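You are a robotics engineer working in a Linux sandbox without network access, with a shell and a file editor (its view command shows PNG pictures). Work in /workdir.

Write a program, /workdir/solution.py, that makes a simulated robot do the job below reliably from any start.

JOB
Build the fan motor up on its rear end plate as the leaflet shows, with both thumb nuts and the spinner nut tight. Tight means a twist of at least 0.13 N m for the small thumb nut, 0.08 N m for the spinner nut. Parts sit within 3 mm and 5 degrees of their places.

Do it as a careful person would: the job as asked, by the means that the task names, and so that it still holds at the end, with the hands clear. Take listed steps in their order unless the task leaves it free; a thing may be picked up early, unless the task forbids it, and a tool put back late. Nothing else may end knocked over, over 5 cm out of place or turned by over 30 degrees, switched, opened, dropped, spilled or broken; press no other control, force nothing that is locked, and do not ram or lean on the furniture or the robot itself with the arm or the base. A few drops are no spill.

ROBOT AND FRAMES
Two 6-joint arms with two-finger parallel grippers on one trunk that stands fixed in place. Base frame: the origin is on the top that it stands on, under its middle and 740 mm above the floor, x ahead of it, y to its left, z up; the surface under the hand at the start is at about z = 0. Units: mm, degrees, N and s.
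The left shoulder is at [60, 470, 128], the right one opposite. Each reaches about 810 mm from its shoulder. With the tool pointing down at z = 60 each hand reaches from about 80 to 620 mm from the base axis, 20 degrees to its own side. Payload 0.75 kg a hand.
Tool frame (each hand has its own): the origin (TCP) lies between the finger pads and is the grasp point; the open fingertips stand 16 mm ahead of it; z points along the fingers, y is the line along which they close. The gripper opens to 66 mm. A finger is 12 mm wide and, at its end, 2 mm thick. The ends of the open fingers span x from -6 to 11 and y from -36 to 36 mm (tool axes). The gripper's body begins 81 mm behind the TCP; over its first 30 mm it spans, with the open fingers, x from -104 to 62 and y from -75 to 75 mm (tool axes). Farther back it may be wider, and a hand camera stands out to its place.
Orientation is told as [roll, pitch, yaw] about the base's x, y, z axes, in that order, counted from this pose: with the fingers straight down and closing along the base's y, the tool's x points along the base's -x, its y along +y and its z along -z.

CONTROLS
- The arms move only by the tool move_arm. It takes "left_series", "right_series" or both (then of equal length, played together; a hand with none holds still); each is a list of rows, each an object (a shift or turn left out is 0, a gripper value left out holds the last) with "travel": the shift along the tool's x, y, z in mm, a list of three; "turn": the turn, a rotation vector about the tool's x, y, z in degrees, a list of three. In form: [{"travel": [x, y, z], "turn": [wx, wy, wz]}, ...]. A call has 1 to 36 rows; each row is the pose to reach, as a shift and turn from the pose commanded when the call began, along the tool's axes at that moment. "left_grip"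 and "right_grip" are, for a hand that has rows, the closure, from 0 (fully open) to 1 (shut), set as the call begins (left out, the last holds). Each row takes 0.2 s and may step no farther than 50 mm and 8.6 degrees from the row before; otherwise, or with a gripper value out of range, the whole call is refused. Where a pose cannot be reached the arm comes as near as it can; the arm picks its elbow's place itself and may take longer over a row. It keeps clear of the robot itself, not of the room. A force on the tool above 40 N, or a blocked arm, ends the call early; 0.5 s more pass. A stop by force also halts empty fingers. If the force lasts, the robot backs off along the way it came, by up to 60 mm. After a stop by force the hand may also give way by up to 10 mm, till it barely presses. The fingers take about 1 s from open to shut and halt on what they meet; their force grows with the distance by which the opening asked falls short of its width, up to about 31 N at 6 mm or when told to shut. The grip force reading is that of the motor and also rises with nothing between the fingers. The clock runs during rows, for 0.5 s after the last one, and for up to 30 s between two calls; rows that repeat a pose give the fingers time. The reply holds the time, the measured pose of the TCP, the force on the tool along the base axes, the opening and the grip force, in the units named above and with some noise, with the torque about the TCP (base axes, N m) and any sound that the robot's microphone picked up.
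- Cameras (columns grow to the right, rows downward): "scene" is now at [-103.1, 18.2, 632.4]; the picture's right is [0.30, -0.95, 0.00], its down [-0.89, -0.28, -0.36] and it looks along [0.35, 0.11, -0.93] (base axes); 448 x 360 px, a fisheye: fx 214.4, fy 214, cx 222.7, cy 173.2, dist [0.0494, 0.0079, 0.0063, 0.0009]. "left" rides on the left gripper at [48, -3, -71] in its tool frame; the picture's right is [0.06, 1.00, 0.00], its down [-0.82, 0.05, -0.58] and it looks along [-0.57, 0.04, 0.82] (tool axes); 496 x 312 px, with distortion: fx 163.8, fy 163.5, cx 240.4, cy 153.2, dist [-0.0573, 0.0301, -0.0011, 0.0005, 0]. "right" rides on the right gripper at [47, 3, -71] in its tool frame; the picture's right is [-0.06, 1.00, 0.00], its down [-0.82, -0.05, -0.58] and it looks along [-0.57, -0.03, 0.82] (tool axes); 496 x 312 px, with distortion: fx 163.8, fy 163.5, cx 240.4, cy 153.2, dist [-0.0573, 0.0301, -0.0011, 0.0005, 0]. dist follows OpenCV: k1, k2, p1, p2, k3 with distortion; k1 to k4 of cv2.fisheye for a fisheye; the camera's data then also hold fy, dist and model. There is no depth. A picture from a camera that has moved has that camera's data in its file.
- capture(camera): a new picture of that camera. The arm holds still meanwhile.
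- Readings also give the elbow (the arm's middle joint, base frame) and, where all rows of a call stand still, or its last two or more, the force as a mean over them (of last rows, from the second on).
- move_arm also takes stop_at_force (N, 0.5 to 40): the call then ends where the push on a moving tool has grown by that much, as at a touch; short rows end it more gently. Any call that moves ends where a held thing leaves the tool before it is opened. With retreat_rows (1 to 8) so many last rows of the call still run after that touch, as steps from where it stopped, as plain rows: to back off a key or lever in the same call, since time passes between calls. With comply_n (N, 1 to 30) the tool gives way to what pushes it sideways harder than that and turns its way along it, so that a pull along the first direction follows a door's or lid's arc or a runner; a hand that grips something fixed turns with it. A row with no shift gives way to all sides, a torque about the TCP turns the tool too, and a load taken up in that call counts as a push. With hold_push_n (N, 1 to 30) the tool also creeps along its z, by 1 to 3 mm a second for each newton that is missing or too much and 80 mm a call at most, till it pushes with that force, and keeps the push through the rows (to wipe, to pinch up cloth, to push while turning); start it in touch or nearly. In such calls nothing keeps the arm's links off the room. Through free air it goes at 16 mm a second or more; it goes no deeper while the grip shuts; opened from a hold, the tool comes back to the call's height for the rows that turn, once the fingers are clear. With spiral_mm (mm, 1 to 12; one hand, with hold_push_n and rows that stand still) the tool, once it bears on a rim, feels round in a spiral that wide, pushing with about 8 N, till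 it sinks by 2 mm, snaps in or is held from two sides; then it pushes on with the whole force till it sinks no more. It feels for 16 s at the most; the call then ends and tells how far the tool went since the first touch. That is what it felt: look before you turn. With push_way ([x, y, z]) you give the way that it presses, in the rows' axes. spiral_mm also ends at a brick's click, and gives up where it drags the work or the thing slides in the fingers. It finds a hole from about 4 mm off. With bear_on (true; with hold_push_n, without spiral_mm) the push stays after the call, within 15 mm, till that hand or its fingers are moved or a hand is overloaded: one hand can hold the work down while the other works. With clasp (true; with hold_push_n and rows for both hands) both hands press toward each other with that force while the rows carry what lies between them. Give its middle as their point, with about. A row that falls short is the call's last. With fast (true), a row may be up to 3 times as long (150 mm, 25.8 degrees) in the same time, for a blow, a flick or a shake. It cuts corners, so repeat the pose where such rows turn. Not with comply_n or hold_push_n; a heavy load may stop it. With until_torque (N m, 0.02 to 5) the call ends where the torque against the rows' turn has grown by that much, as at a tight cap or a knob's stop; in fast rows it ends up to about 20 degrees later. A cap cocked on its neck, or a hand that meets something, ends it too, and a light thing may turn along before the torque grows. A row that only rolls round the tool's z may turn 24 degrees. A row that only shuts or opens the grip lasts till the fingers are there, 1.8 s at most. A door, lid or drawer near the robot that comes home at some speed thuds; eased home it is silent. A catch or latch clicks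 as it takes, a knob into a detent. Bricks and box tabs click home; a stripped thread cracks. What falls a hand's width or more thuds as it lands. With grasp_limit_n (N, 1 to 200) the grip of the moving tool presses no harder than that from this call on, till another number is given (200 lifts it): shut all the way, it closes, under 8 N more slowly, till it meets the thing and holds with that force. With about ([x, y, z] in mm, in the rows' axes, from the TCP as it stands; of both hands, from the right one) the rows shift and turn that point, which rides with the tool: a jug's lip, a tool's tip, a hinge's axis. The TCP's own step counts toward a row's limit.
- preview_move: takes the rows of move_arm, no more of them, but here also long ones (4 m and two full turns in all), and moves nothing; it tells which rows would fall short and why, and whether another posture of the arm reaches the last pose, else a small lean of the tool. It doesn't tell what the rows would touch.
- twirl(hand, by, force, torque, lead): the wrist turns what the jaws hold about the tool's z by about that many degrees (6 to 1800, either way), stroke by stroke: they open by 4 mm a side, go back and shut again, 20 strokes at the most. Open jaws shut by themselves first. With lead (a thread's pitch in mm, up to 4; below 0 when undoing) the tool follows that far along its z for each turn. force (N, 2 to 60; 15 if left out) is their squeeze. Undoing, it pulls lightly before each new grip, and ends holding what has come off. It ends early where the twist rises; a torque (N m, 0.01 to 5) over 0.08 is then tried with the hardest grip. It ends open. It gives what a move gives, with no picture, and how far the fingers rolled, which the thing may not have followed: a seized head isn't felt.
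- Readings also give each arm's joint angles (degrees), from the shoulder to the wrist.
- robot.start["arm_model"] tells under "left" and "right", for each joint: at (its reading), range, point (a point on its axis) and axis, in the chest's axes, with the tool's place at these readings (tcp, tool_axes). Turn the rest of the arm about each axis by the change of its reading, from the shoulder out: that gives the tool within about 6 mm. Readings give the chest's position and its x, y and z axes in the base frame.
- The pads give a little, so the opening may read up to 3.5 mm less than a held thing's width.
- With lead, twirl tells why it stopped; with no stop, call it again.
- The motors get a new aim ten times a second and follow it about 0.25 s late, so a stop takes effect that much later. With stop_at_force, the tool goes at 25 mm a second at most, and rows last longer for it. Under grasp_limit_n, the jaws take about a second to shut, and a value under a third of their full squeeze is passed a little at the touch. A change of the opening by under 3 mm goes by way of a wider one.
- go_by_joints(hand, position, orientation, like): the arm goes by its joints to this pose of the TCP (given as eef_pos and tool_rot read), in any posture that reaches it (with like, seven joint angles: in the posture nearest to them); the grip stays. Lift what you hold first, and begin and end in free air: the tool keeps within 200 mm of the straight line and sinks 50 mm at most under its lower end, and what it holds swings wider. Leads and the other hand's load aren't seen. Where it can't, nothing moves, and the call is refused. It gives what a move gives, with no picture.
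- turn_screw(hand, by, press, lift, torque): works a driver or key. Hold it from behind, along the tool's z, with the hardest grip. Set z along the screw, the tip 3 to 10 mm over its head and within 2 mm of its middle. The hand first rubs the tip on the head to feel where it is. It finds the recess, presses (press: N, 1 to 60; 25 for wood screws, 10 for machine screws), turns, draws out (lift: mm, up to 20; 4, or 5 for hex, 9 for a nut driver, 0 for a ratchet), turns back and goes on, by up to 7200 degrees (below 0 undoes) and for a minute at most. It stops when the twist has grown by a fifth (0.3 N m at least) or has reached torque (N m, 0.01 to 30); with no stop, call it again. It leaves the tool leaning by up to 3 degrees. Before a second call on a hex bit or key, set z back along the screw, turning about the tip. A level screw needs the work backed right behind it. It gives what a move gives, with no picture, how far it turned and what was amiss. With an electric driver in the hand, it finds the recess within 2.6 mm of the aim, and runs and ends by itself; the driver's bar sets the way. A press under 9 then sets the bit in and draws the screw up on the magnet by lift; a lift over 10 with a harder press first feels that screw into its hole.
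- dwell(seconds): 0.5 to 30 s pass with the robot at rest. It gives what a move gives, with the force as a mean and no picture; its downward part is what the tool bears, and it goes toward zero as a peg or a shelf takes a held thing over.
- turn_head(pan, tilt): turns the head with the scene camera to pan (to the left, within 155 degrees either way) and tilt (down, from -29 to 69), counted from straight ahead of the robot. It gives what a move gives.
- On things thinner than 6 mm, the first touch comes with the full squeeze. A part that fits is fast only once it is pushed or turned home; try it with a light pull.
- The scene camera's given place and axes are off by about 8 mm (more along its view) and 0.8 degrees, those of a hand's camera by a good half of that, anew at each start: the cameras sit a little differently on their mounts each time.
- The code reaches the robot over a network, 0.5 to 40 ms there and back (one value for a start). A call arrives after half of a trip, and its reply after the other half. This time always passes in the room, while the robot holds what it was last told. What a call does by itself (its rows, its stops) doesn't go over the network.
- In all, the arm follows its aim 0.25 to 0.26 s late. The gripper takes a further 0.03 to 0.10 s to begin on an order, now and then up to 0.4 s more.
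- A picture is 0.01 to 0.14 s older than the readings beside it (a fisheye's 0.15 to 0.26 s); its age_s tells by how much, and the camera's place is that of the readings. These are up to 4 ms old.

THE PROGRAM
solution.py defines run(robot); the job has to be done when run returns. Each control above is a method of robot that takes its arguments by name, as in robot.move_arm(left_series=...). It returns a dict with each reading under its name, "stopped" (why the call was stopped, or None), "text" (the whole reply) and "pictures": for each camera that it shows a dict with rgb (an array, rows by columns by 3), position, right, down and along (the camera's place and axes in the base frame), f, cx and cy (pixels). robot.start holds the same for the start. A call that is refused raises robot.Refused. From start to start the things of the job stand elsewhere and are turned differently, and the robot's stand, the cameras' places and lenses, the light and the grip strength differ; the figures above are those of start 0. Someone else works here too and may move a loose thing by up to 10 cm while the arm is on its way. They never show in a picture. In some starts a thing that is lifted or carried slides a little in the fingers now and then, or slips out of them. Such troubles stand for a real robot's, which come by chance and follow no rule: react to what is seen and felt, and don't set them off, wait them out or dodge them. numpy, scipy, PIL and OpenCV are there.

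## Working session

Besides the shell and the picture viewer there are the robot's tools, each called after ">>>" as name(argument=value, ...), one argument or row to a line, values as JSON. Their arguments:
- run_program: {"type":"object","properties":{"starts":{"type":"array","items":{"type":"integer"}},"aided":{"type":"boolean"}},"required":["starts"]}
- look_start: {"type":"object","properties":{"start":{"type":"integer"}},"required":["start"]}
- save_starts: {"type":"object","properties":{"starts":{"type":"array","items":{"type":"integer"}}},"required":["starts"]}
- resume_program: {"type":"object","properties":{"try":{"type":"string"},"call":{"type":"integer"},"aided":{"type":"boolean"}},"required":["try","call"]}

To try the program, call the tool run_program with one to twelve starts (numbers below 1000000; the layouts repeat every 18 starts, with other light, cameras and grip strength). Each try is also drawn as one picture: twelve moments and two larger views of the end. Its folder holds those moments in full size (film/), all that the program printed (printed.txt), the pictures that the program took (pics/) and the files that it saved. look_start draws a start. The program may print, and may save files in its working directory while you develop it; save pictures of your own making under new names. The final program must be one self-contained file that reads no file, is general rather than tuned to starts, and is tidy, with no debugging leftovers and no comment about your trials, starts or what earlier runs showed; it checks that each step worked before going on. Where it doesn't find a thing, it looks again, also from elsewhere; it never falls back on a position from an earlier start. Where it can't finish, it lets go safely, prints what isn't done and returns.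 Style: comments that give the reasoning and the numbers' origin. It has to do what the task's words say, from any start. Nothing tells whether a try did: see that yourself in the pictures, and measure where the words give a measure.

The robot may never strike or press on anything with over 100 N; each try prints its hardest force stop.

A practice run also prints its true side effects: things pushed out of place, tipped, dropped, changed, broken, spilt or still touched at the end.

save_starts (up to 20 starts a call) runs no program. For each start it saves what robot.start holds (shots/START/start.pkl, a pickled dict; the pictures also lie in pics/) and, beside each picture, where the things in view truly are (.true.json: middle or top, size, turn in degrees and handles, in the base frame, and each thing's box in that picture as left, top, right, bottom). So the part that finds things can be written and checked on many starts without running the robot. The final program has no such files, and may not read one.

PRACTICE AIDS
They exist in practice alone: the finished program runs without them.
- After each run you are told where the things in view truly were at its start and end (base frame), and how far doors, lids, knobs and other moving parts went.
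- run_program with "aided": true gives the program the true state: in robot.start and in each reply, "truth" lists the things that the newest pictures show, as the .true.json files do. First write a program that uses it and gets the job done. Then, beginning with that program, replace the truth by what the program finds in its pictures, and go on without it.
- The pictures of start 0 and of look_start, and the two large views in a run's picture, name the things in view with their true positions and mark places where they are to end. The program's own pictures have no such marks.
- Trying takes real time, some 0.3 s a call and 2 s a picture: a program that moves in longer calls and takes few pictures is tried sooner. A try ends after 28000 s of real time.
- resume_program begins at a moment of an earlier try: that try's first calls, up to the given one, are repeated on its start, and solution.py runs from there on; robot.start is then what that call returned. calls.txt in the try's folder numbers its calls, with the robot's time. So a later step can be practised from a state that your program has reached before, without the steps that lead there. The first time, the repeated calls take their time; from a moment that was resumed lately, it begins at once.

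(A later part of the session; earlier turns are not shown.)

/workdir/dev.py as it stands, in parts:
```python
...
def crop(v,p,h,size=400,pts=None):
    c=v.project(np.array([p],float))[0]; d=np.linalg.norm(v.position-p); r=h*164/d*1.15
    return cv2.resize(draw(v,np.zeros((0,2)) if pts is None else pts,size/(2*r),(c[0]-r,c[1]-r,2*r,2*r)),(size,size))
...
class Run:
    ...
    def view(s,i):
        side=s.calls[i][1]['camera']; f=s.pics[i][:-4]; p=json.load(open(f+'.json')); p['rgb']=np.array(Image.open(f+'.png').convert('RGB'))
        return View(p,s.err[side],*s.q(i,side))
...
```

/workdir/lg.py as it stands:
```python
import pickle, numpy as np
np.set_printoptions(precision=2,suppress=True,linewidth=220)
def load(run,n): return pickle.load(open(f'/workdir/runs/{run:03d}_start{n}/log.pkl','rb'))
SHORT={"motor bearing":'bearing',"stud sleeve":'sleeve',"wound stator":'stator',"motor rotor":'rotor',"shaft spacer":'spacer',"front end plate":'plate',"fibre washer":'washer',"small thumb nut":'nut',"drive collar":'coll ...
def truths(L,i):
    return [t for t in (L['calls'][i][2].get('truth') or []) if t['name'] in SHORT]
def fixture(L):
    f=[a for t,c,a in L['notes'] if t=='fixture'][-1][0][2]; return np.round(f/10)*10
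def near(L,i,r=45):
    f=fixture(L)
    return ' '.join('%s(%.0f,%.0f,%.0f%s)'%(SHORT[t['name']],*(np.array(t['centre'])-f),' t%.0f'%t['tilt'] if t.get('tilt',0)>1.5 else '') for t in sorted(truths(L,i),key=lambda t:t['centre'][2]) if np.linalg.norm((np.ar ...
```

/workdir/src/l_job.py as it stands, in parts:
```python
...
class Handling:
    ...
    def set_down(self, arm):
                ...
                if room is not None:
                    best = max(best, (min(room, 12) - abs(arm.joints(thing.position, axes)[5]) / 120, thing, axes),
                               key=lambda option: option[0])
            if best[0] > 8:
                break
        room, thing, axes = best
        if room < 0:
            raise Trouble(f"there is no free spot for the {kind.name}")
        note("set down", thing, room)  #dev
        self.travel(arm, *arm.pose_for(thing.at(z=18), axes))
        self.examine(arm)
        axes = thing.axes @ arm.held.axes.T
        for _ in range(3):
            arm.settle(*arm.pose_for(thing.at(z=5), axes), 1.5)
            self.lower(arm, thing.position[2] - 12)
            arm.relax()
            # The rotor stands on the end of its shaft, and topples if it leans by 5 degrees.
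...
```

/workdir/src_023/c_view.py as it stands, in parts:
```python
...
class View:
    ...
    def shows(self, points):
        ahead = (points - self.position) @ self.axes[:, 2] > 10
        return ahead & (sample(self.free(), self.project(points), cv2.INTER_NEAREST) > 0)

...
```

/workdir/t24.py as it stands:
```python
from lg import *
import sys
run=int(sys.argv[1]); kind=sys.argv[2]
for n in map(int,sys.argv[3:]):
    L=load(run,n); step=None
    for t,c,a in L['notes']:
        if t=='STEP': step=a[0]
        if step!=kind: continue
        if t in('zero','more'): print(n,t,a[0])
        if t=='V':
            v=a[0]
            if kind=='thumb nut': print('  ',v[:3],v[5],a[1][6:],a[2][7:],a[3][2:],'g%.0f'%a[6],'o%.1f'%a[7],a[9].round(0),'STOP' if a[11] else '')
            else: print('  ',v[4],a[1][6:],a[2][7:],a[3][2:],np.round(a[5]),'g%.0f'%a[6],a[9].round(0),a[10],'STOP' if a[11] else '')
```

```bash
cd /workdir; python t24.py 26 "thumb nut" 0 2 7 9 14 | tr -s ' '
```

```text
0 zero 222.5
 [8, 2.5, 21] 24 12 -> 6 31 -0.05 0.13 g22 o16.0 [-0. 2. 2.] 
 [0.5, 2.5, 21] 24 6 -> 4 31 -0.05 0.10 g20 o16.1 [0. 2. 2.] 
 [0.5, 2.5, 21] 24 4 -> 0 31 -0.04 0.14 g23 o15.9 [0. 3. 1.] 
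 [0.5, 2.5, 4] 24 0 -> -0 31 0.01 0.16 g22 o16.0 [-0. 2. 0.] 
 [0.5, 5, 21] 24 -0 -> -0 31 -0.07 0.09 g22 o15.2 [2. 4. 1.] 
 [0.5, 6.5, 21] 24 -0 -> -2 32 -0.03 0.12 g20 o14.7 [ 1. 6. -1.] 
 [0.5, 6.5, 4] 24 -2 -> -2 32 -0.05 0.14 g18 o14.4 [ 2. 5. -1.] 
 [0.5, 2.5, 8] 200 -2 -> -6 31 -0.04 0.17 g30 o16.0 [-0. 2. 1.] 
 [0.5, 5.5, 8] 200 -6 -> -8 24 -0.05 -0.16 g31 o15.3 [ 1. 4. -0.] STOP
0 zero -56.5
 [8, 2.5, 21] 200 14 -> -4 31 0.00 0.10 g31 o16.0 [0. 2. 2.] 
 [0.5, 2.5, 21] 200 -4 -> -8 31 -0.03 0.17 g31 o15.7 [-1. 1. 1.] 
 [0.5, 2.5, 21] 200 -8 -> -8 31 -0.03 0.12 g31 o15.9 [-1. 1. -0.] 
 [0.5, 2.5, 4] 200 -8 -> -10 31 -0.10 0.18 g31 o15.7 [-0. 1. 0.] 
 [0.5, 5, 21] 200 -10 -> -10 31 -0.08 0.11 g31 o15.8 [-0. 3. -0.] 
 [0.5, 6.5, 21] 200 -10 -> -10 31 -0.11 0.18 g31 o15.7 [-2. 3. -0.] 
 [0.5, 6.5, 4] 200 -10 -> -12 31 -0.03 0.21 g31 o15.8 [-2. 3. 1.] 
 [0.5, 2.5, 8] 200 -12 -> -12 31 -0.07 0.20 g31 o15.6 [-1. 1. 1.] 
 [0.5, 5.5, 8] 200 -12 -> -12 31 -0.03 0.18 g31 o15.9 [-1. 3. 1.] 
2 zero -40.5
 [8, 2.5, 21] 24 18 -> 2 31 -0.07 0.11 g24 o15.7 [-0. 2. 0.] 
 [0.5, 2.5, 21] 24 2 -> -0 31 -0.05 0.10 g24 o16.0 [ 0. 2. -1.] 
 [0.5, 2.5, 21] 24 -0 -> -30 31 -0.04 0.13 g24 o16.1 [-1. 2. 2.] 
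 [0.5, 2.5, 4] 24 -30 -> -32 31 -0.09 0.14 g24 o15.8 [1. 2. 0.] 
 [0.5, 5, 21] 24 -32 -> -32 31 -0.06 0.14 g24 o15.7 [-2. 3. 0.] 
 [0.5, 6.5, 21] 24 -32 -> -34 28 -0.04 -0.13 g24 o13.4 [3. 6. 1.] STOP
 [0.5, 6.5, 4] 24 -34 -> -34 19 -0.01 -0.20 g24 o13.4 [4. 4. 1.] STOP
 [0.5, 2.5, 8] 200 -34 -> -64 31 -0.03 0.14 g24 o16.1 [-1. 1. 2.] 
 [0.5, 5.5, 8] 200 -64 -> -74 31 -0.03 0.14 g24 o15.1 [1. 4. 2.] 
2 zero 166.5
 [8, 2.5, 21] 200 14 -> -2 31 -0.08 0.13 g24 o16.0 [-1. 1. 1.] 
 [0.5, 2.5, 21] 200 -2 -> -6 31 -0.05 0.18 g24 o16.0 [2. 3. 2.] 
 [0.5, 2.5, 21] 200 -6 -> -6 31 -0.05 0.16 g24 o16.3 [-1. 1. -0.] 
 [0.5, 2.5, 4] 200 -6 -> -8 31 -0.04 0.17 g24 o16.2 [-0. 2. 0.] 
 [0.5, 5, 21] 200 -8 -> -8 31 -0.04 0.14 g24 o16.1 [-1. 3. 0.] 
 [0.5, 6.5, 21] 200 -8 -> -8 31 -0.02 0.14 g24 o13.9 [3. 6. 0.] 
 [0.5, 6.5, 4] 200 -8 -> -10 19 -0.11 -0.13 g24 o15.2 [ 2. 3. -1.] STOP
 [0.5, 2.5, 8] 200 -10 -> -10 31 -0.06 0.17 g24 o16.1 [-0. 2. 2.] 
 [0.5, 5.5, 8] 200 -10 -> -10 31 -0.12 0.16 g24 o16.0 [-1. 3. 0.] 
7 zero 142.5
 [8, 2.5, 21] 24 12 -> 6 31 -0.05 0.10 g18 o16.0 [-1. 1. 0.] 
 [0.5, 2.5, 21] 24 6 -> 4 31 -0.05 0.14 g21 o16.0 [ 1. 2. -1.] 
 [0.5, 2.5, 21] 24 4 -> 4 32 -0.02 0.14 g20 o16.1 [0. 1. 1.] 
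 [0.5, 2.5, 4] 24 4 -> 4 31 0.02 0.11 g19 o16.0 [-1. 1. -2.] 
 [0.5, 5, 21] 24 4 -> 2 31 -0.08 0.13 g19 o16.0 [-2. 2. 1.] 
 [0.5, 6.5, 21] 24 2 -> 0 31 -0.03 0.15 g19 o13.9 [ 3. 5. -0.] 
 [0.5, 6.5, 4] 24 0 -> -0 31 -0.11 0.10 g18 o14.1 [2. 5. 0.] 
 [0.5, 2.5, 8] 200 -0 -> -0 31 -0.07 0.11 g26 o0.0 [ -3. 1. -14.] 
 [0.5, 5.5, 8] 200 -0 -> -0 31 -0.06 0.09 g26 o0.0 [ -4. 2. -14.] 
7 zero 181.5
 [8, 2.5, 21] 200 12 -> -4 31 -0.11 0.14 g33 o15.9 [0. 1. 0.] 
 [0.5, 2.5, 21] 200 -4 -> -10 31 0.03 0.17 g33 o15.9 [-1. 0. -0.] 
 [0.5, 2.5, 21] 200 -10 -> -10 31 0.00 0.21 g33 o16.0 [0. 1. 1.] 
 [0.5, 2.5, 4] 200 -10 -> -12 15 -0.08 -0.16 g33 o15.7 [0. 0. 0.] STOP
 [0.5, 5, 21] 200 -12 -> -12 31 -0.04 0.16 g33 o15.7 [1. 3. 1.] 
 [0.5, 6.5, 21] 200 -12 -> -14 31 -0.05 -0.04 g33 o14.3 [ 3. 4. -0.] STOP
 [0.5, 6.5, 4] 200 -12 -> -14 13 -0.09 -0.23 g33 o15.2 [2. 1. 1.] STOP
 [0.5, 2.5, 8] 200 -14 -> -14 17 -0.07 -0.16 g33 o16.1 [-0. 0. 2.] STOP
 [0.5, 5.5, 8] 200 -14 -> -14 31 -0.04 0.20 g33 o15.3 [0. 3. 2.] 
9 zero 222.5
 [8, 2.5, 21] 24 14 -> 2 31 0.00 0.09 g19 o16.2 [ 0. 2. -0.] 
 [0.5, 2.5, 21] 24 2 -> -2 31 -0.04 0.12 g18 o16.1 [-1. 1. -0.] 
 [0.5, 2.5, 21] 24 -2 -> -4 31 -0.04 0.16 g19 o16.3 [-1. 1. -0.] 
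 [0.5, 2.5, 4] 24 -4 -> -4 31 -0.08 0.13 g20 o16.1 [-0. 2. -1.] 
 [0.5, 5, 21] 24 -4 -> -4 31 -0.01 0.16 g18 o14.9 [3. 5. 3.] 
 [0.5, 6.5, 21] 24 -4 -> -6 31 -0.04 0.15 g19 o14.5 [2. 5. 0.] 
 [0.5, 6.5, 4] 24 -6 -> -8 31 0.02 0.16 g19 o13.5 [3. 6. 0.] 
 [0.5, 2.5, 8] 200 -8 -> -10 13 -0.03 -0.24 g32 o15.6 [-1. 0. -1.] STOP
 [0.5, 5.5, 8] 200 -10 -> -12 15 -0.11 -0.21 g33 o15.3 [2. 2. 2.] STOP
9 zero 31.5
 [8, 2.5, 21] 200 -2 -> -12 31 -0.06 0.18 g32 o16.0 [-0. 1. 0.] 
 [0.5, 2.5, 21] 200 -12 -> -14 31 -0.05 -0.01 g33 o15.5 [-0. 1. 0.] STOP
 [0.5, 2.5, 21] 200 -14 -> -14 31 -0.05 -0.05 g34 o15.5 [-0. 1. 2.] STOP
 [0.5, 2.5, 4] 200 -14 -> -14 21 0.00 -0.22 g32 o15.8 [0. 1. 1.] STOP
 [0.5, 5, 21] 200 -14 -> -14 31 0.00 -0.03 g33 o15.6 [-1. 2. 1.] STOP
 [0.5, 6.5, 21] 200 -14 -> -16 31 -0.08 -0.02 g33 o13.7 [3. 6. 2.] STOP
 [0.5, 6.5, 4] 200 -16 -> -16 16 -0.04 -0.32 g33 o15.0 [2. 2. 0.] STOP
 [0.5, 2.5, 8] 200 -16 -> -16 30 -0.05 -0.20 g32 o15.8 [-0. 1. 2.] STOP
 [0.5, 5.5, 8] 200 -16 -> -18 21 -0.02 -0.22 g33 o15.7 [ 0. 2. -1.] STOP
14 zero -108.5
 [8, 2.5, 21] 24 12 -> 2 32 -0.07 0.10 g19 o16.1 [-0. 2. 0.] 
 [0.5, 2.5, 21] 24 2 -> 2 31 -0.01 0.09 g19 o15.9 [-0. 2. 2.] 
 [0.5, 2.5, 21] 24 2 -> 2 32 -0.06 0.07 g20 o16.5 [-1. 1. 0.] 
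 [0.5, 2.5, 4] 24 2 -> 0 31 -0.08 0.11 g22 o16.2 [-1. 1. -1.] 
 [0.5, 5, 21] 24 -0 -> -0 31 -0.04 0.13 g21 o16.1 [-0. 3. -0.] 
 [0.5, 6.5, 21] 24 -0 -> -0 31 -0.10 0.14 g20 o13.9 [2. 6. 1.] 
 [0.5, 6.5, 4] 24 -0 -> -2 31 -0.09 0.12 g18 o14.5 [2. 5. 0.] 
 [0.5, 2.5, 8] 200 -2 -> -6 29 -0.08 -0.16 g33 o15.4 [-0. 1. 2.] STOP
 [0.5, 5.5, 8] 200 -6 -> -8 19 0.04 -0.19 g32 o15.1 [3. 3. 2.] STOP
14 zero -90.5
 [8, 2.5, 21] 200 6 -> -6 32 -0.02 0.12 g33 o16.0 [-1. 1. 1.] 
 [0.5, 2.5, 21] 200 -6 -> -10 31 -0.05 0.17 g33 o15.9 [-1. 1. 1.] 
 [0.5, 2.5, 21] 200 -10 -> -10 31 -0.10 0.11 g33 o16.1 [-0. 1. -0.] 
 [0.5, 2.5, 4] 200 -10 -> -12 31 -0.08 0.14 g33 o15.9 [-1. 1. -1.] 
 [0.5, 5, 21] 200 -12 -> -12 31 -0.07 0.00 g33 o15.8 [ 1. 3. -0.] STOP
 [0.5, 6.5, 21] 200 -12 -> -12 31 -0.05 0.14 g33 o15.3 [-1. 3. 0.] 
 [0.5, 6.5, 4] 200 -14 -> -12 22 -0.01 -0.27 g33 o15.3 [1. 3. 0.] STOP
 [0.5, 2.5, 8] 200 -12 -> -18 31 -0.05 0.11 g33 o16.2 [-0. 1. 3.] 
 [0.5, 5.5, 8] 200 -18 -> -18 23 -0.06 -0.16 g34 o15.9 [-0. 2. 2.] STOP
```

```bash
cd /workdir; cat > t25.py <<'E'
from lg import *
import collections
for n in (0,2,7,9,14):
    L=load(26,n); N=L['notes']; f=fixture(L)
    said=collections.Counter(l[:70] for c in L['calls'] for l in c[3] if l.strip() and not l.startswith(('hardest','stopped in row')))
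    if n in (0,2): print(n,said.most_common(8))
    zs=[(c,a[0]) for t,c,a in N if t=='zero']
    for k,(c0,z) in enumerate(zs[:2]):
        stud=f[:2]+np.array([[22.75,-22.75],[-22.75,22.75]])[k]
        def nut(i):
            ts=[t for t in truths(L,i) if t['name']=='small thumb nut' and t['centre'][2]>80 and np.linalg.norm(t['centre'][:2]-stud)<8]
            return (ts[0]['yaw'],ts[0]['centre'][2],ts[0]['tilt']) if ts else None
        tot=0; last=nut(c0-7); end=[c for t,c,a in N if t=='V' and c>c0][8]
        for i in range(c0-6,end):
            x=nut(i)
            if x and last: tot+=(last[0]-x[0]+180)%360-180
            last=x or last
        print(n,k,z,[nut(i) for i in (c0-7,c0-6,c0-5,c0)],'total',tot,last)
L=load(26,2); print([near(L,c) for t,c,a in L['notes'] if t=='V'][:9:2])
E
python t25.py
```

```text
0 [('taken', 230)]
0 0 222.5 [(-138.0, 102.0, 0), (-138.0, 102.0, 0), (163.0, 102.0, 0), (163.0, 102.0, 0)] total 2165.0 (-143.0, 96.0, 0)
0 1 -56.5 [(-57.0, 102.0, 0), (-57.0, 102.0, 0), (-116.0, 102.0, 0), (-116.0, 102.0, 0)] total 2172.0 (-69.0, 96.0, 0)
2 [('taken', 216)]
2 0 -40.5 [(-41.0, 102.0, 0), (-41.0, 102.0, 0), (-100.0, 102.0, 0), (-100.0, 102.0, 0)] total 2224.0 (-105.0, 96.0, 0)
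2 1 166.5 [(167.0, 102.0, 0), (167.0, 102.0, 0), (108.0, 102.0, 0), (107.0, 102.0, 0)] total 2170.0 (157.0, 96.0, 0)
7 0 142.5 [(142.0, 102.0, 0), (142.0, 102.0, 0), (83.0, 102.0, 0), (83.0, 102.0, 0)] total 2160.0 (142.0, 96.0, 0)
7 1 181.5 [(-179.0, 102.0, 0), (-179.0, 102.0, 0), (122.0, 102.0, 0), (122.0, 102.0, 0)] total 2173.0 (168.0, 96.0, 0)
9 0 222.5 [(-138.0, 102.0, 0), (-138.0, 102.0, 0), (163.0, 102.0, 0), (163.0, 102.0, 0)] total 2169.0 (-147.0, 96.0, 0)
9 1 31.5 [(31.0, 102.0, 0), (31.0, 102.0, 0), (-28.0, 102.0, 0), (-28.0, 102.0, 0)] total 2176.0 (15.0, 96.0, 0)
14 0 -108.5 [(-108.0, 102.0, 0), (-108.0, 102.0, 0), (-168.0, 102.0, 0), (-168.0, 102.0, 0)] total 2167.0 (-115.0, 96.0, 0)
14 1 -90.5 [(-90.0, 102.0, 0), (-90.0, 102.0, 0), (-149.0, 102.0, 0), (-150.0, 102.0, 0)] total 2179.0 (-109.0, 96.0, 0)
['stator(0,0,26) bearing(0,0,53) rotor(0,0,55) plate(0,0,56) washer(-23,23,58) washer(23,-23,58) nut(23,-23,66)', 'stator(0,0,26) bearing(0,0,53) rotor(0,0,55) plate(0,0,56) washer(-23,23,58) washer(23,-23,58) nut(23,-23,66)', 'stator(0,0,26) bearing(0,0,53) rotor(0,0,55) plate(0,0,56) washer(-23,23,58) washer(23,-23,58) nut(23,-23,66)', 'stator(0,0,26) bearing(0,0,53) rotor(0,0,55) plate(0,0,56) washer(-23,23,58) washer(23,-23,58) nut(23,-23,66)', 'stator(0,0,26) bearing(0,0,53) rotor(0,0,55) plate(0,0,56) washer(-23,23,58) washer(23,-23,58) nut(23,-23,66)']
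```

```bash
cd /workdir; cat > t26.py <<'E'
from lg import *
import collections
for n in (2,6,14):
    L=load(26,n)
    print(n,collections.Counter(k for c in L['calls'] for k in c[2]).most_common()[-4:])
    print(collections.Counter(l[:60] for c in L['calls'] for l in c[3] if l.strip() and not l.startswith(('hardest'))).most_common(12))
L=load(26,2); V=[c for t,c,a in L['notes'] if t=='V'][:9]
for i in range(V[1]-2,V[3]+1):
    c=L['calls'][i]; r=c[2]
    print(i,c[0],c[1],r.get('left_moment'),r.get('left_force'),r.get('left_grip_width'),np.round(r.get('left_joint angles',[0])[-1]),[(t['centre'],t['yaw']) for t in truths(L,i) if t['name'] in('small thumb nut','fibre washer','front end plate') and t['centre'][2]>80 and t['centre'][0]>300])
E
python t26.py | cut -c1-330; tail -5 runs/026_start2/calls.txt | cut -c1-300; ls runs/026_start2
```

```text
2 [('taken', 216), ("right joints allow a turn about the tool's z of", 77), ('stopped in row 7 (left hand)', 2), ('stopped in row 3 (left hand)', 1)]
[('taken', 216), ('stopped in row 7 (left hand): the torque grew by the amount ', 2), ('stopped in row 3 (left hand): the torque grew by the amount ', 1)]
6 [('left_mean force', 458), ('right_mean force', 458), ('taken', 444), ("right joints allow a turn about the tool's z of", 201)]
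[('taken', 444)]
14 [('stopped in row 4 (left hand)', 1), ('stopped in row 3 (left hand)', 1), ('stopped in row 8 (left hand)', 1), ('stopped in row 5 (left hand)', 1)]
[('taken', 223), ('stopped in row 6 (left hand): the torque grew by the amount ', 1), ('stopped in row 4 (left hand): the torque grew by the amount ', 1), ('stopped in row 3 (left hand): the torque grew by the amount ', 1), ('stopped in row 8 (left hand): the torque grew by the amount ', 1), ('stopped in row 5 (left hand): the t
845 capture {'camera': 'left'} None None None 0 [([310.0, 30.0, 86.0], 90.0), ([333.0, 7.0, 88.0], -135.0), ([333.0, 7.0, 96.0], -38.0)]
846 move_arm {'grasp_limit_n': 24, 'left_grip': 1.0} [-0.1, -0.02, -0.05] [-1.7, 2.8, 1.6] 16.1 28.0 [([310.0, 30.0, 86.0], 90.0), ([333.0, 7.0, 88.0], -135.0), ([333.0, 7.0, 96.0], -38.0)]
847 move_arm {'until_torque': 0.15} [-0.06, -0.06, 0.1] [-2.4, 6.5, 0.9] 16.0 -4.0 [([310.0, 30.0, 86.0], 90.0), ([333.0, 7.0, 88.0], -136.0), ([333.0, 7.0, 96.0], -41.0)]
848 move_arm {} [-0.1, -0.04, 0.03] [-3.4, 5.8, -4.0] 16.0 -4.0 [([310.0, 30.0, 86.0], 90.0), ([333.0, 7.0, 88.0], -136.0), ([333.0, 7.0, 96.0], -41.0)]
849 move_arm {'left_grip': 0.6439393939393939} [-0.04, -0.03, -0.08] [-0.4, 1.2, -0.8] 24.1 26.0 [([310.0, 30.0, 86.0], 90.0), ([333.0, 7.0, 88.0], -136.0), ([333.0, 7.0, 96.0], -41.0)]
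850 move_arm {} [0.11, 0.01, -0.05] [2.0, -0.7, 2.3] 24.1 28.0 [([310.0, 30.0, 86.0], 90.0), ([333.0, 7.0, 88.0], -136.0), ([333.0, 7.0, 96.0], -41.0)]
851 move_arm {} [0.1, 0.07, -0.07] [3.2, -2.7, 4.4] 24.0 28.0 [([310.0, 30.0, 86.0], 90.0), ([333.0, 7.0, 88.0], -136.0), ([333.0, 7.0, 96.0], -41.0)]
852 capture {'camera': 'left'} None None None 0 [([310.0, 30.0, 86.0], 90.0), ([333.0, 7.0, 88.0], -136.0), ([333.0, 7.0, 96.0], -41.0)]
853 move_arm {'grasp_limit_n': 24, 'left_grip': 1.0} [-0.16, 0.0, -0.04] [-2.4, 6.4, 0.2] 15.7 28.0 [([310.0, 30.0, 86.0], 90.0), ([333.0, 7.0, 88.0], -136.0), ([333.0, 7.0, 96.0], -41.0)]
854 move_arm {'until_torque': 0.15} [0.01, 0.06, 0.13] [0.9, -1.2, 3.0] 16.1 -4.0 [([310.0, 30.0, 86.0], 90.0), ([333.0, 7.0, 88.0], -136.0), ([333.0, 7.0, 96.0], -70.0)]
855 move_arm {} [-0.13, 0.13, 0.02] [-0.3, 0.1, -1.6] 16.1 -4.0 [([310.0, 30.0, 86.0], 90.0), ([333.0, 7.0, 88.0], -136.0), ([333.0, 7.0, 96.0], -70.0)]
856 move_arm {'left_grip': 0.6439393939393939} [-0.05, 0.02, -0.05] [-1.2, 1.9, -1.2] 24.1 26.0 [([310.0, 30.0, 86.0], 90.0), ([333.0, 7.0, 88.0], -136.0), ([333.0, 7.0, 96.0], -70.0)]
857 move_arm {} [0.06, 0.0, -0.1] [0.6, -1.5, 1.3] 24.1 28.0 [([310.0, 30.0, 86.0], 90.0), ([333.0, 7.0, 88.0], -136.0), ([333.0, 7.0, 96.0], -70.0)]
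858 move_arm {} [0.05, 0.0, -0.04] [1.6, -0.4, 1.8] 24.1 28.0 [([310.0, 30.0, 86.0], 90.0), ([333.0, 7.0, 88.0], -136.0), ([333.0, 7.0, 96.0], -70.0)]
859 capture {'camera': 'left'} None None None 0 [([310.0, 30.0, 86.0], 90.0), ([333.0, 7.0, 88.0], -136.0), ([333.0, 7.0, 96.0], -70.0)]
860 move_arm {'grasp_limit_n': 24, 'left_grip': 1.0} [-0.16, -0.01, -0.09] [-0.7, 3.7, 1.0] 16.0 28.0 [([310.0, 30.0, 86.0], 90.0), ([333.0, 7.0, 88.0], -136.0), ([333.0, 7.0, 96.0], -70.0)]
861 move_arm {'until_torque': 0.15} [0.13, 0.07, 0.14] [1.7, -1.8, 6.6] 15.8 -4.0 [([310.0, 30.0, 86.0], 90.0), ([333.0, 7.0, 88.0], -136.0), ([333.0, 7.0, 96.0], -72.0)]
1389 1960.7 s move_arm
1390 1962.0 s move_arm
1391 1963.5 s move_arm
1392 1963.5 s capture
1393 1967.3 s move_arm
calls.txt
film
film.png
log.pkl
log.txt
pics
printed.txt
solution.py
```

```bash
cd /workdir; cat > t27.py <<'E'
from lg import *
for n in (2,3,6,22):
    L=load(25,n)
    for t,c,a in L['notes']:
        if t=='variant':
            o=np.array(a[-1]); print(n,a[0],'pre',a[1].round(0),'g%.0f'%a[3],'tw',' '.join('%.0f'%(100*x) for x in o[:,0]),'| rot',o[-1,1],'o%.1f'%o[-1,2],'F',o[-1,3:6].round(0),'off',o[-1,6:].round(0))
E
python t27.py | tr -s ' '
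```

```text
2 [0, 0, -2.5, 6] pre [2. 0. 3.] g24 tw 5 5 8 5 11 8 13 14 10 12 | rot 16.0 o15.8 F [ 0. -2. 4.] off [ 1. -0. 2.]
2 [0, 0, -2.5, 6] pre [ 2. -0. 0.] g24 tw 10 7 9 11 11 9 11 12 15 13 | rot -0.0 o15.8 F [ 0. -1. 4.] off [ 2. -0. 1.]
2 [0, 0, -2.5, 14] pre [ 1. -1. 2.] g24 tw 7 3 2 8 9 11 7 8 8 15 | rot -0.0 o15.9 F [-0. 0. 4.] off [ 1. -0. 3.]
2 [0, 6, -2.5, 12] pre [-0. 1. 4.] g24 tw 11 8 5 15 4 6 8 15 13 15 | rot -0.0 o15.8 F [ 6. -10. 1.] off [-0. -1. 4.]
2 [0, -6, -2.5, 12] pre [-1. -3. -2.] g24 tw 13 12 14 10 10 11 5 8 11 17 | rot -0.0 o16.4 F [-3. 6. 0.] off [-0. 0. -1.]
2 [0, 12, -2.5, 11] pre [-0. 1. -1.] g24 tw 10 10 11 9 12 19 19 14 15 18 | rot -0.0 o17.4 F [ 3. -9. 0.] off [ 1. -1. -0.]
2 [0, 0, -7, 14] pre [ 0. -1. -2.] g24 tw -3 8 18 9 8 16 15 8 18 14 | rot 7.0 o13.6 F [ 1. -0. 9.] off [ 3. -0. -2.]
3 [0, 0, -2.5, 6] pre [ 2. -0. 3.] g33 tw 14 15 17 12 -4 13 12 13 8 13 | rot 2.0 o15.9 F [-1. 2. 1.] off [2. 1. 3.]
3 [0, 0, -2.5, 6] pre [ 1. -1. 2.] g33 tw 13 11 14 13 17 10 8 5 18 8 | rot -0.0 o15.6 F [2. 0. 5.] off [1. 1. 3.]
3 [0, 0, -2.5, 14] pre [ 2. -1. 1.] g33 tw 16 17 19 15 17 15 16 20 13 15 | rot 9.0 o15.5 F [-3. 5. 2.] off [5. 1. 2.]
3 [0, 6, -2.5, 12] pre [-1. 1. 0.] g32 tw 14 11 18 15 14 9 11 8 11 4 | rot -0.0 o16.3 F [ 4. -4. 0.] off [1. 0. 1.]
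3 [0, -6, -2.5, 12] pre [-1. -3. -1.] g33 tw 11 7 16 17 17 15 18 16 16 15 | rot 1.0 o16.3 F [-4. 4. -1.] off [-1. 1. -1.]
3 [0, 12, -2.5, 11] pre [-1. 2. 1.] g33 tw 16 18 23 22 16 17 13 15 8 8 | rot -0.0 o17.0 F [ 4. -5. -0.] off [ 0. -0. 1.]
3 [0, 0, -7, 14] pre [2. 0. 3.] g33 tw 29 18 6 8 13 10 -2 4 -1 10 | rot 1.0 o11.5 F [-3. 6. 3.] off [6. 1. 3.]
3 [0, 0, 7, 14] pre [1. 2. 2.] g33 tw 14 16 13 17 16 17 15 18 6 11 | rot -0.0 o15.4 F [ 3. -2. 1.] off [-0. 1. 2.]
3 [15, 0, -4, 13] pre [-1. 2. -0.] g33 tw 11 15 15 14 15 15 14 14 10 18 | rot -0.0 o15.3 F [ 3. -3. 2.] off [2. 1. 1.]
3 [-15, 0, 4, 13] pre [-0. -1. -1.] g33 tw 13 14 15 13 16 17 11 17 12 12 | rot -0.0 o15.3 F [ 0. -1. -0.] off [-3. 1. 0.]
3 [-30, 0, 2.5, 14] pre [-1. 1. -1.] g33 tw 10 10 9 9 5 -2 8 5 5 3 | rot -0.0 o14.9 F [-1. -2. -0.] off [-3. 1. 1.]
3 [-45, 0, 0, 14] pre [-1. -1. -1.] g33 tw 11 11 4 -6 4 -5 -7 10 2 12 | rot 1.0 o15.2 F [ 1. -2. 0.] off [-4. 1. 1.]
3 [0, 0, -2.5, 6] pre [ 2. -0. 3.] g34 tw 16 16 16 16 18 17 16 15 14 17 | rot -0.0 o15.2 F [-3. 5. 6.] off [5. 1. 3.]
6 [0, 0, -2.5, 6] pre [1. 0. 2.] g25 tw 13 14 12 10 7 6 11 17 12 11 | rot 6.0 o15.7 F [-6. 10. -1.] off [1. 0. 1.]
6 [0, 0, -2.5, 6] pre [ 2. -0. 5.] g25 tw 15 19 18 4 20 18 13 15 10 15 | rot 10.0 o15.1 F [0. 2. 5.] off [5. 1. 5.]
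6 [0, 0, -2.5, 14] pre [ 1. -1. 4.] g24 tw 9 19 16 18 15 17 6 14 12 18 | rot -0.0 o15.1 F [-2. 6. 4.] off [5. 0. 4.]
6 [0, 6, -2.5, 12] pre [1. 2. 2.] g25 tw 17 19 23 18 21 24 18 21 21 16 | rot -0.0 o15.9 F [ 2. -5. 3.] off [ 5. -0. 2.]
6 [0, -6, -2.5, 12] pre [-1. -1. -1.] g25 tw 15 15 12 10 10 13 11 3 9 8 | rot -0.0 o16.3 F [-5. 9. 1.] off [-0. 1. -1.]
6 [0, 12, -2.5, 11] pre [-2. 2. -2.] g25 tw 15 18 16 10 12 13 5 13 14 16 | rot -0.0 o17.3 F [ 5. -11. 2.] off [-2. -1. -2.]
6 [0, 0, -7, 14] pre [ 0. -1. 2.] g25 tw -4 4 6 9 9 15 17 21 13 12 | rot -0.0 o13.7 F [-1. 2. 5.] off [4. 0. 2.]
22 [0, 0, -2.5, 6] pre [ 0. -1. 2.] g34 tw 11 7 12 11 11 12 10 6 7 7 | rot 3.0 o16.0 F [-2. 2. 1.] off [ 0. -0. 3.]
22 [0, 0, -2.5, 6] pre [ 2. -0. 1.] g33 tw 14 14 19 17 15 21 21 5 17 14 | rot 10.0 o15.7 F [-4. 7. 3.] off [ 4. -0. 2.]
22 [0, 0, -2.5, 14] pre [ 1. -1. 2.] g33 tw 7 14 16 14 16 16 20 4 15 18 | rot -0.0 o15.7 F [-0. 1. 8.] off [ 4. -0. 2.]
22 [0, 6, -2.5, 12] pre [-0. 1. 2.] g33 tw 14 14 15 17 16 14 14 16 14 11 | rot -0.0 o16.0 F [ 4. -8. -0.] off [ 0. -1. 2.]
22 [0, -6, -2.5, 12] pre [-1. -1. -2.] g33 tw 7 14 13 16 14 17 15 14 9 10 | rot -0.0 o16.4 F [-5. 5. 0.] off [-1. 0. -2.]
22 [0, 12, -2.5, 11] pre [-1. 1. 2.] g33 tw 17 17 15 17 16 17 18 13 17 14 | rot -0.0 o16.7 F [ 4. -9. 0.] off [-1. -1. 3.]
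22 [0, 0, -7, 14] pre [ 2. -1. 2.] g33 tw 10 29 20 4 13 11 8 4 5 -2 | rot -0.0 o11.9 F [-6. 11. 2.] off [ 6. -0. 3.]
22 [0, 0, 7, 14] pre [-1. 1. -2.] g24 tw -1 -3 -8 -6 -6 -2 -6 -1 -2 -3 | rot -0.0 o0.0 F [ 20. -27. 4.] off [-9. 5. -3.]
22 [15, 0, -4, 13] pre [-1. 1. -4.] g33 tw 12 11 13 14 16 17 12 11 12 11 | rot -0.0 o15.8 F [ 6. -11. 3.] off [ 0. 0. -2.]
22 [-15, 0, 4, 13] pre [ 1. -0. 0.] g33 tw 14 9 12 16 13 12 11 7 16 13 | rot -0.0 o15.4 F [-2. 3. 0.] off [-2. 0. 0.]
22 [-30, 0, 2.5, 14] pre [1. 0. 0.] g33 tw 4 10 14 7 10 11 5 7 10 11 | rot -0.0 o15.2 F [-2. 1. 0.] off [-1. 0. 2.]
22 [-45, 0, 0, 14] pre [-0. 1. 1.] g33 tw 9 14 18 12 2 5 -0 1 3 9 | rot -0.0 o15.2 F [-2. 1. 1.] off [-1. 1. 1.]
22 [0, 0, -2.5, 6] pre [ 1. -1. 4.] g33 tw 10 17 18 16 16 15 15 13 20 18 | rot -0.0 o15.9 F [-5. 8. 3.] off [ 4. -0. 4.]
```

```bash
cd /workdir
cat > t9.py <<'E'
from lg import *
import sys
run=int(sys.argv[1])
for n in map(int,sys.argv[2:]):
    L=load(run,n); out=[]; T=lambda c:[x[2]['time'] for x in L['calls'][:c+1] if 'time' in x[2]][-1]; t0=0
    for tag,call,a in L['notes']:
        if tag in('STEP','END'):
            print(n,'%3.0fs'%(T(call)-t0),' '.join(out)); t0=T(call)
            if tag=='STEP': out=['%d %s'%(call,a[0].split()[-1] if 'spinner' not in a[0] else 'spinner')]
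        elif tag=='over': out.append('o%.1f'%np.hypot(*a[0][:2])+('^%.0f'%a[0][2] if abs(a[0][2])>2 else ''))
        elif tag=='low': out.append('L%.1f'%a[0])
        elif tag=='tug': out.append('tug%.0f'%a[0])
        elif tag=='set down': out.append('SET')
        elif tag=='pick': out.append('P'+a[1][0])
        elif tag=='inspect': out.append('[%.2f]'%a[3])
        elif tag=='TROUBLE': out.append('!'+a[0][:34].replace(' ','_'))
E
python t9.py 26 0 6 7
```

```text
0 153s 
0 105s 90 bearing Pl SET Pl o0.3 L-0.6 [0.75]
0  47s 157 sleeve Pl o0.3 L-0.7 [0.56]
0  52s 204 sleeve Pl o0.7 L-0.4 [0.50]
0  99s 253 stator Pl SET Pl o0.6 L49.7 o0.5 L-1.0 [0.55]
0  90s 333 rotor Pr SET Pl o0.2 L-0.3 [0.57]
0 133s 398 spacer Pl !a_red_spacer_was_not_where_it_had_ Pl SET Pl o0.6 L-1.4 [0.60]
0  52s 494 bearing Pl o0.3 L-0.6 [0.77]
0  41s 543 sleeve Pl o0.4 L-0.3 [0.56]
0  73s 579 sleeve Pl SET Pl o0.6 L-1.8 [0.69]
0  49s 635 plate Pl o0.5 L27.0 o0.3 L0.1 [0.74]
0  43s 679 washer Pl o0.4 L-0.5 [0.76]
0  31s 711 washer Pl o0.7 L0.7 [0.62]
0 292s 737 nut Pl o0.5 L-0.6 tug0 [0.68]
0 298s 923 nut Pl o0.3 L-1.0 tug0 [0.69]
0  62s 1110 collar Pl o0.8 L-0.2 tug4 [0.70]
0  79s 1159 impeller Pl SET Pl o0.5 L-1.6 tug6 [0.59]
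0 241s 1224 spinner Pl o0.2 L0.3 tug1 [0.59]
6 151s 
6 232s 90 bearing Pl !the_fingers_did_not_close_on_the_f Pl SET Pl SET Pl o0.7 L3.9 o0.3 L2.9 o0.5 L3.5 [0.78]
6  57s 235 sleeve Pl o0.7 L0.1 [0.58]
6  54s 289 sleeve Pl o1.1 L-1.1 [0.49]
6  55s 337 stator Pl o0.3 L-0.4 [0.60]
6 1160s 380 rotor Pl o0.4 L22.2 o0.6 L22.3 o0.5 L22.4 o0.2^2 L22.6 o0.3 L22.7 o0.3 L22.8 o0.4 L22.6 o1.5 L22.8 o3.8^19 L49.8 o1.4 L48.9 o1.0 L48.9 o0.5 L48.6 !the_rotor_would_not_go_into_its_pl SET Pl !a_rotor_was_not_where_it_had_been !no_rotor_is_to_be_seen !no_rotor_is_to_be_seen !no_rotor_is_to_be_seen !no_rotor_is_to_be_seen
7 148s 
7  43s 90 bearing Pl o0.7 L1.6 [0.80]
7  47s 120 sleeve Pl o0.1 L-2.5 [0.63]
7  55s 162 sleeve Pl o0.6 L-0.5 [0.50]
7  53s 208 stator Pl o0.4 L0.1 [0.60]
7  92s 255 rotor Pr SET Pl o0.5 L-1.0 [0.59]
7  56s 320 spacer Pl o0.7 L0.2 [0.73]
7  60s 370 bearing Pl o0.2 L30.4 o0.8 L-0.7 [0.80]
7  60s 421 sleeve Pl o0.3 L31.4 o0.4 L0.2 [0.64]
7  41s 471 sleeve Pl o0.5 L-0.4 [0.65]
7  70s 505 plate Pl o0.3 L26.2 o0.6 L0.4 [0.69]
7  41s 561 washer Pl o0.3 L0.3 [0.71]
7  56s 594 washer Pl o0.5 L10.0 o0.6 L1.4 [0.59]
7 332s 636 nut Pl o0.2^-2 L-0.1 tug2 [0.76]
7 340s 839 nut Pl o0.6 L-0.1 tug1 [0.67]
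7  56s 1050 collar Pl o0.8 L0.2 tug5 [0.76]
7 109s 1101 impeller Pr SET Pl o0.6^-2 L-0.3 tug9 [0.60]
7 305s 1179 spinner Pr SET Pl o0.4 L-0.3 tug1 [0.62]
```

```bash
cd /workdir; awk '/STEP rotor/{f=1} f' runs/026_start6/log.txt | grep -v "said\|slide\|survey\|watch" | cut -c1-150 | head -70
```

```text
380 548s STEP rotor
380 548s pick rotor(141.5 -10.0 0.0) left yaw -90 lean 0 room 35.5 merit 10.0 open 23
384 556s seen rotor(141.8 -8.9 -0.0) [ 0.28  1.07 -0.02] 0.67 0.45 0.70
391 568s shut [-1.25 -0.28 -1.14] 6.80 25.00
393 570s held rotor(0.2 0.0 80.9) [0.24 0.35 0.  ] 0.35 5.10
395 574s held rotor(0.4 0.3 80.9) [ 0.36 -0.25  0.01] 0.39 5.10
399 582s over [-0.37  0.24 -0.67] [0. 0.]
.400 583s sink [-0.29 -0.41 -0.01] 128.09 [2.00 -2.10 0.70]
.401 583s sink [ 0.14 -0.4   1.3 ] 124.89 [1.40 -0.10 3.20]
.402 584s sink [ 0.6  -1.29  4.37] 124.75 [3.30 -3.50 9.80]
403 584s low 22.19 [ 0.26 -1.67] 
404 586s over [ 0.3  -0.55 -0.46] [0.   0.25]
.405 587s sink [-0.23 -0.31  2.09] 124.87 [1.20 -1.50 5.10]
.406 588s sink [ 0.23 -0.77  4.47] 124.84 [4.20 -5.50 11.10]
407 588s low 22.27 [ 0.81 -1.75] 
410 594s over [ 0.05 -0.53 -0.76] [0.  0.5]
.411 594s sink [ 0.21 -0.52  2.49] 125.06 [2.60 -2.70 6.90]
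.412 595s sink [ 0.2  -0.6   4.38] 124.94 [0.90 -0.30 6.90]
413 595s low 22.37 [ 0.45 -1.3 ] 
418 605s over [ 0.01 -0.17  2.12] [-0.25  0.5 ]
.419 606s sink [ 0.69 -0.6   1.9 ] 127.45 [0.80 -0.40 1.00]
.420 607s sink [-0.06 -0.39  2.3 ] 125.25 [1.70 -1.20 5.50]
.421 607s sink [ 0.52 -1.07  4.38] 125.13 [2.50 -3.40 8.50]
422 607s low 22.56 [ 0.88 -1.86] 
424 610s held rotor(0.8 0.1 80.9 t0.8) [ 0.12 -0.32  0.02] 0.43 5.10
425 612s over [-0.14  0.22 -0.69] [-0.25  0.5 ]
.426 613s sink [-0.08 -0.41  1.99] 130.06 [0.40 -1.60 0.10]
.427 613s sink [ 0.15 -0.7   2.5 ] 128.06 [1.10 -0.80 1.70]
.428 614s sink [0.07 0.05 2.7 ] 126.26 [0.90 -0.50 0.90]
.429 615s sink [-0.05 -0.49  3.19] 124.95 [3.30 -6.70 9.20]
.430 616s sink [-0.05 -0.26  4.49] 124.94 [0.40 -1.30 6.50]
.431 616s sink [ 0.41 -0.88  6.29] 125.23 [3.20 -4.20 10.30]
432 616s low 22.66 [ 0.22 -1.32] 
433 618s over [-0.31  0.02 -0.74] [-0.25  0.75]
.434 619s sink [-0.18 -0.21  2.29] 125.27 [3.30 -5.30 5.90]
.435 620s sink [ 0.62 -0.57  4.58] 125.35 [4.00 -6.20 8.30]
436 620s low 22.79 [0.16 0.05] 
440 628s over [-0.01  0.39  0.41] [-0.5  1. ]
.441 629s sink [-0.25 -0.18  0.99] 125.25 [3.70 -6.40 7.30]
.442 629s sink [-0.07 -0.39  4.47] 125.21 [4.50 -6.70 9.50]
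443 629s low 22.64 [-0.43  0.36] 
448 639s over [-1.02  1.07 -0.08] [0.75 1.25]
.449 640s sink [-0.28  0.29  1.8 ] 125.41 [3.40 -7.50 6.60]
.450 641s sink [-0.1  -0.14  4.47] 125.39 [3.20 -6.80 8.40]
451 641s low 22.80 [-0.25  1.38] 
453 643s held rotor(0.9 -0.2 80.9 t1.6) [0.16 0.03 0.01] 0.39 5.10
454 645s over [ 3.44 -1.51 19.2 ] [1.75 1.  ]
.455 646s sink [ 1.48 -0.72  4.47] 152.40 [1.20 -0.30 8.70]
456 646s low 49.79 [ 9.67 -4.9 ] 
461 656s over [-1.32  0.39 -0.08] [1.75 1.  ]
.462 656s sink [-0.23 -0.08  0.87] 151.60 [5.40 -8.70 3.20]
.463 657s sink [-0.17 -0.08  4.49] 151.59 [5.60 -7.40 6.30]
.464 658s sink [-0.09 -0.24  6.  ] 151.59 [4.80 -6.00 4.60]
.465 659s sink [ 0.39 -0.7   7.37] 151.46 [5.70 -6.90 7.00]
466 659s low 48.89 [ 1.03 -0.33] 
471 668s over [ 0.64  0.72 -1.6 ] [-2.   -0.25]
.472 669s sink [-0.08  0.09  3.3 ] 151.62 [4.60 -6.00 3.60]
.473 670s sink [-0.02  0.12  4.49] 151.61 [5.40 -7.60 5.70]
.474 671s sink [ 0.01 -0.26  5.99] 151.60 [3.70 -6.10 5.40]
.475 672s sink [ 0.15 -0.31  7.37] 151.47 [5.70 -6.60 7.20]
476 672s low 48.92 [-0.99 -0.47] 
478 676s over [-0.06 -0.51  0.56] [1.75 1.5 ]
.479 676s sink [-0.4  -0.04  0.92] 151.43 [6.00 -7.60 2.70]
.480 677s sink [ 0.01 -1.09  4.37] 151.30 [5.70 -9.10 5.10]
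.481 678s sink [-0.07 -0.6   5.98] 151.28 [5.20 -7.10 6.20]
.482 679s sink [-0.01 -0.42  7.49] 151.27 [3.50 -4.90 5.00]
.483 679s sink [ 0.21 -0.53  8.89] 151.17 [3.30 -7.20 6.50]
484 679s low 48.60 [ 2.22 -1.34] 
485 679s TROUBLE the rotor would not go into its place 
485 679s set down rotor(290.0 180.0 0.0) 11.93
```

```bash
cd /workdir; cat > t28.py <<'E'
from lg import *
L=load(26,6)
for t,c,a in L['notes']:
    if t in('low','inspect','down') and c<500: print(t,c,a[0] if t=='low' else '',near(L,c,60))
E
python t28.py | cut -c1-200; awk '/STEP bearing/{f=1} f' runs/026_start6/log.txt | grep -v "said\|slide\|survey\|watch\|sink" | cut -c1-170 | head -42
```

```text
down 151  
down 194  
low 218 3.8946178836524012 bearing(-1,-1,8)
low 224 2.927871506134238 bearing(0,0,7)
low 230 3.5443764373411 bearing(-2,1,8)
inspect 235  bearing(0,0,4)
low 284 0.14836098522426866 bearing(0,0,4) sleeve(23,-23,8)
inspect 289  bearing(0,0,4) sleeve(23,-23,8)
low 332 -1.0967839898673795 bearing(0,0,4) sleeve(-23,23,8) sleeve(23,-23,8)
inspect 337  bearing(0,0,4) sleeve(-23,23,8) sleeve(23,-23,8)
low 375 -0.38749794538390603 bearing(0,0,4) sleeve(-23,23,8) sleeve(23,-23,8) stator(0,0,26)
inspect 380  bearing(0,0,4) sleeve(-23,23,8) sleeve(23,-23,8) stator(0,0,26)
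low 403 22.188583296676768 sleeve(-23,23,8) sleeve(23,-23,8) stator(0,0,26) rotor(-1,-1,55)
low 407 22.26745401657851 sleeve(-23,23,8) sleeve(23,-23,8) stator(0,0,26) rotor(-1,-1,55)
low 413 22.37116410061374 sleeve(-23,23,8) sleeve(23,-23,8) stator(0,0,26) rotor(-1,-1,55)
low 422 22.55542868546786 sleeve(-23,23,8) sleeve(23,-23,8) stator(0,0,26) rotor(0,-1,55)
low 432 22.65941584616793 sleeve(-23,23,8) sleeve(23,-23,8) stator(0,0,26) rotor(0,-1,55)
low 436 22.787347771116544 sleeve(-23,23,8) sleeve(23,-23,8) stator(0,0,26) rotor(-1,0,55)
low 443 22.63807901807455 sleeve(-23,23,8) sleeve(23,-23,8) stator(0,0,26) rotor(-1,0,55)
low 451 22.801047792732362 sleeve(-23,23,8) sleeve(23,-23,8) stator(0,0,26) rotor(-1,1,55)
low 456 49.78859958110233 bearing(0,0,4) sleeve(-23,23,8) sleeve(23,-23,8) stator(0,0,26) rotor(6,-1,83 t2)
low 466 48.892038804402105 sleeve(-23,23,8) sleeve(23,-23,8) stator(0,0,26) rotor(-2,3,82 t6)
low 476 48.91568202530992 sleeve(-23,23,8) sleeve(23,-23,8) stator(0,0,26) rotor(-4,2,82 t5)
low 484 48.59583374438296 sleeve(-23,23,8) sleeve(23,-23,8) stator(0,0,26) rotor(-1,2,82 t6)
down 496  sleeve(-23,23,8) sleeve(23,-23,8) stator(0,0,26)
90 151s STEP bearing
90 151s pick plate(171.2 -76.3 16.0 y111 t3.4) left yaw -69 lean 3 room 36.8 merit 10.0 open 66
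94 157s seen plate(171.5 -76.9 16.3 y111 t1.8) [ 0.35 -0.51  0.34] 0.75 0.72 0.87
102 170s shut [-0.76  0.17 -1.79] 42.30 24.40
104 172s TROUBLE the fingers did not close on the front end plate as they should 
124 205s found [171.19 -76.35  15.99] stator(316.3 254.4 0.0 y71):0.59 impeller(384.8 -130.7 0.0):0.84 rotor(361.6 -0.2 0.0):0.52 plate(175.7 -70.0 10.5 y114 t14.6):0.79 
124 205s pick plate(175.7 -70.0 10.5 y114 t14.6) left yaw -156 lean 15 room 17.6 merit 8.8 open 66
130 223s seen plate(174.9 -71.0 12.1 y114 t16.1) [-0.8  -0.98  1.58] 0.68 0.71 2.04
141 242s shut [-0.04 -1.39 -1.01] 57.10 25.30
143 244s held plate(0.6 0.0 -0.7 y-90) [ 0.48  0.21 -0.23] 0.60 57.10
143 244s set down plate(120.0 130.0 1.7 y180) 11.91
146 251s held plate(1.0 0.2 -0.9 y-90) [-0.06 -0.03  0.16] 0.65 57.10
151 256s down plate(120.0 129.5 2.1 y-180)
173 292s found [175.66 -70.    10.48] stator(316.3 254.4 0.0 y71):0.59 impeller(384.8 -130.7 0.0):0.84 rotor(361.6 -0.2 0.0):0.52 plate(120.0 129.5 1.7 y-180):1.00 collar
173 292s in the way rotor(361.6 -0.2 0.0)
173 292s pick rotor(361.6 -0.2 0.0) left yaw -45 lean 0 room 12.6 merit 9.3 open 23
178 302s seen rotor(363.0 -0.9 0.0) [ 1.42 -0.77  0.  ] 0.59 0.62 0.37
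186 315s shut [ 0.6  -1.29 -0.46] 6.80 24.90
188 317s held rotor(1.9 0.0 81.5) [ 0.5  -0.53  0.01] 0.68 6.80
188 317s set down rotor(140.0 -10.0 0.0) 11.96
190 321s held rotor(2.4 -0.5 81.5 t0.6) [ 0.09  0.12 -0.05] 0.73 6.80
194 325s down rotor(141.5 -10.0 1.4)
196 328s pick bearing(209.6 39.3 17.0) left yaw -90 lean 0 room 8.1 merit -0.1 open 38
200 335s seen bearing(209.6 38.8 16.9) [ 0.06 -0.47 -0.06] 0.84 0.85 1.81
208 348s shut [-0.54 -0.78 -0.99] 20.80 25.00
210 350s held bearing(0.8 0.0 2.5) [ 0.07  0.21 -0.02] 0.88 20.80
212 355s held bearing(0.9 0.2 2.5) [-0.17 -0.1   0.02] 0.65 20.80
215 361s over [-0.53 -0.42  0.7 ] [0. 0.]
218 362s low 3.89 [-0.46 -0.93] 
221 368s over [ 0.25  0.11 -0.35] [0.25 0.5 ]
224 370s low 2.93 [ 0.96 -0.13] 
227 376s over [-0.5   0.17 -0.38] [-0.5   0.75]
230 377s low 3.54 [-1.09  0.9 ] 
235 383s inspect bearing [-1.67 -1.02 -0.11] 0.39 0.78 0.53 1.97
235 383s STEP sleeve
235 383s pick sleeve(363.7 74.5 0.0) left yaw 15 lean 0 room 8.5 merit 8.0 open 28
239 388s seen sleeve(363.3 74.7 -0.0) [-0.39  0.18 -0.02] 0.65 0.81 1.13
246 400s shut [-0.34 -0.43  0.26] 11.00 25.10
248 402s held sleeve(-0.5 0.0 5.3) [-0.07  0.32  0.02] 0.57 11.00
250 407s held sleeve(-0.5 0.3 5.3 t0.8) [-0.51 -0.28 -0.01] 0.46 11.00
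250 407s post [0.   0.87 0.  ] 0.54 [ 0.5   0.49 -0.  ]
252 411s over [ 0.06 -0.66 -0.31] [0. 0.]
```

```bash
cd /workdir; cat > t29.py <<'E'
from dev import *
R=Run(26,7)
cs=[c for t,c,a in R.notes if t=='survey']
P=np.array([310,-189,45.])
best=sorted([c for c in cs if c in R.pics],key=lambda c:0)
ims=[]
for c in cs:
    v=R.view(c)
    if v.shows(P[None])[0]:
        d=v.position-P; ims.append((abs(d[2])/np.linalg.norm(d)+np.linalg.norm(d)/500,c))
ims.sort(); out=[crop(R.view(c),P,55,400) for _,c in ims[:3]]
Image.fromarray(np.hstack(out)).save('v/rotor_side.png')
# leaflet
best=[]
for c in cs:
    v=R.view(c); g=v.rgb.astype(float).min(2); best.append(((g>170).mean(),c))
best.sort(reverse=True); print(best[:4])
Image.fromarray(np.vstack([cv2.resize(R.view(c).rgb[:200],None,fx=2.4,fy=2.4,interpolation=cv2.INTER_CUBIC) for _,c in best[:2]])).save('v/leaf26.png')
E
python t29.py
```

```text
[(np.float64(0.1526765405293631), 29), (np.float64(0.1508930417700579), 9), (np.float64(0.13744571960297766), 11), (np.float64(0.13156534325889166), 78)]
```

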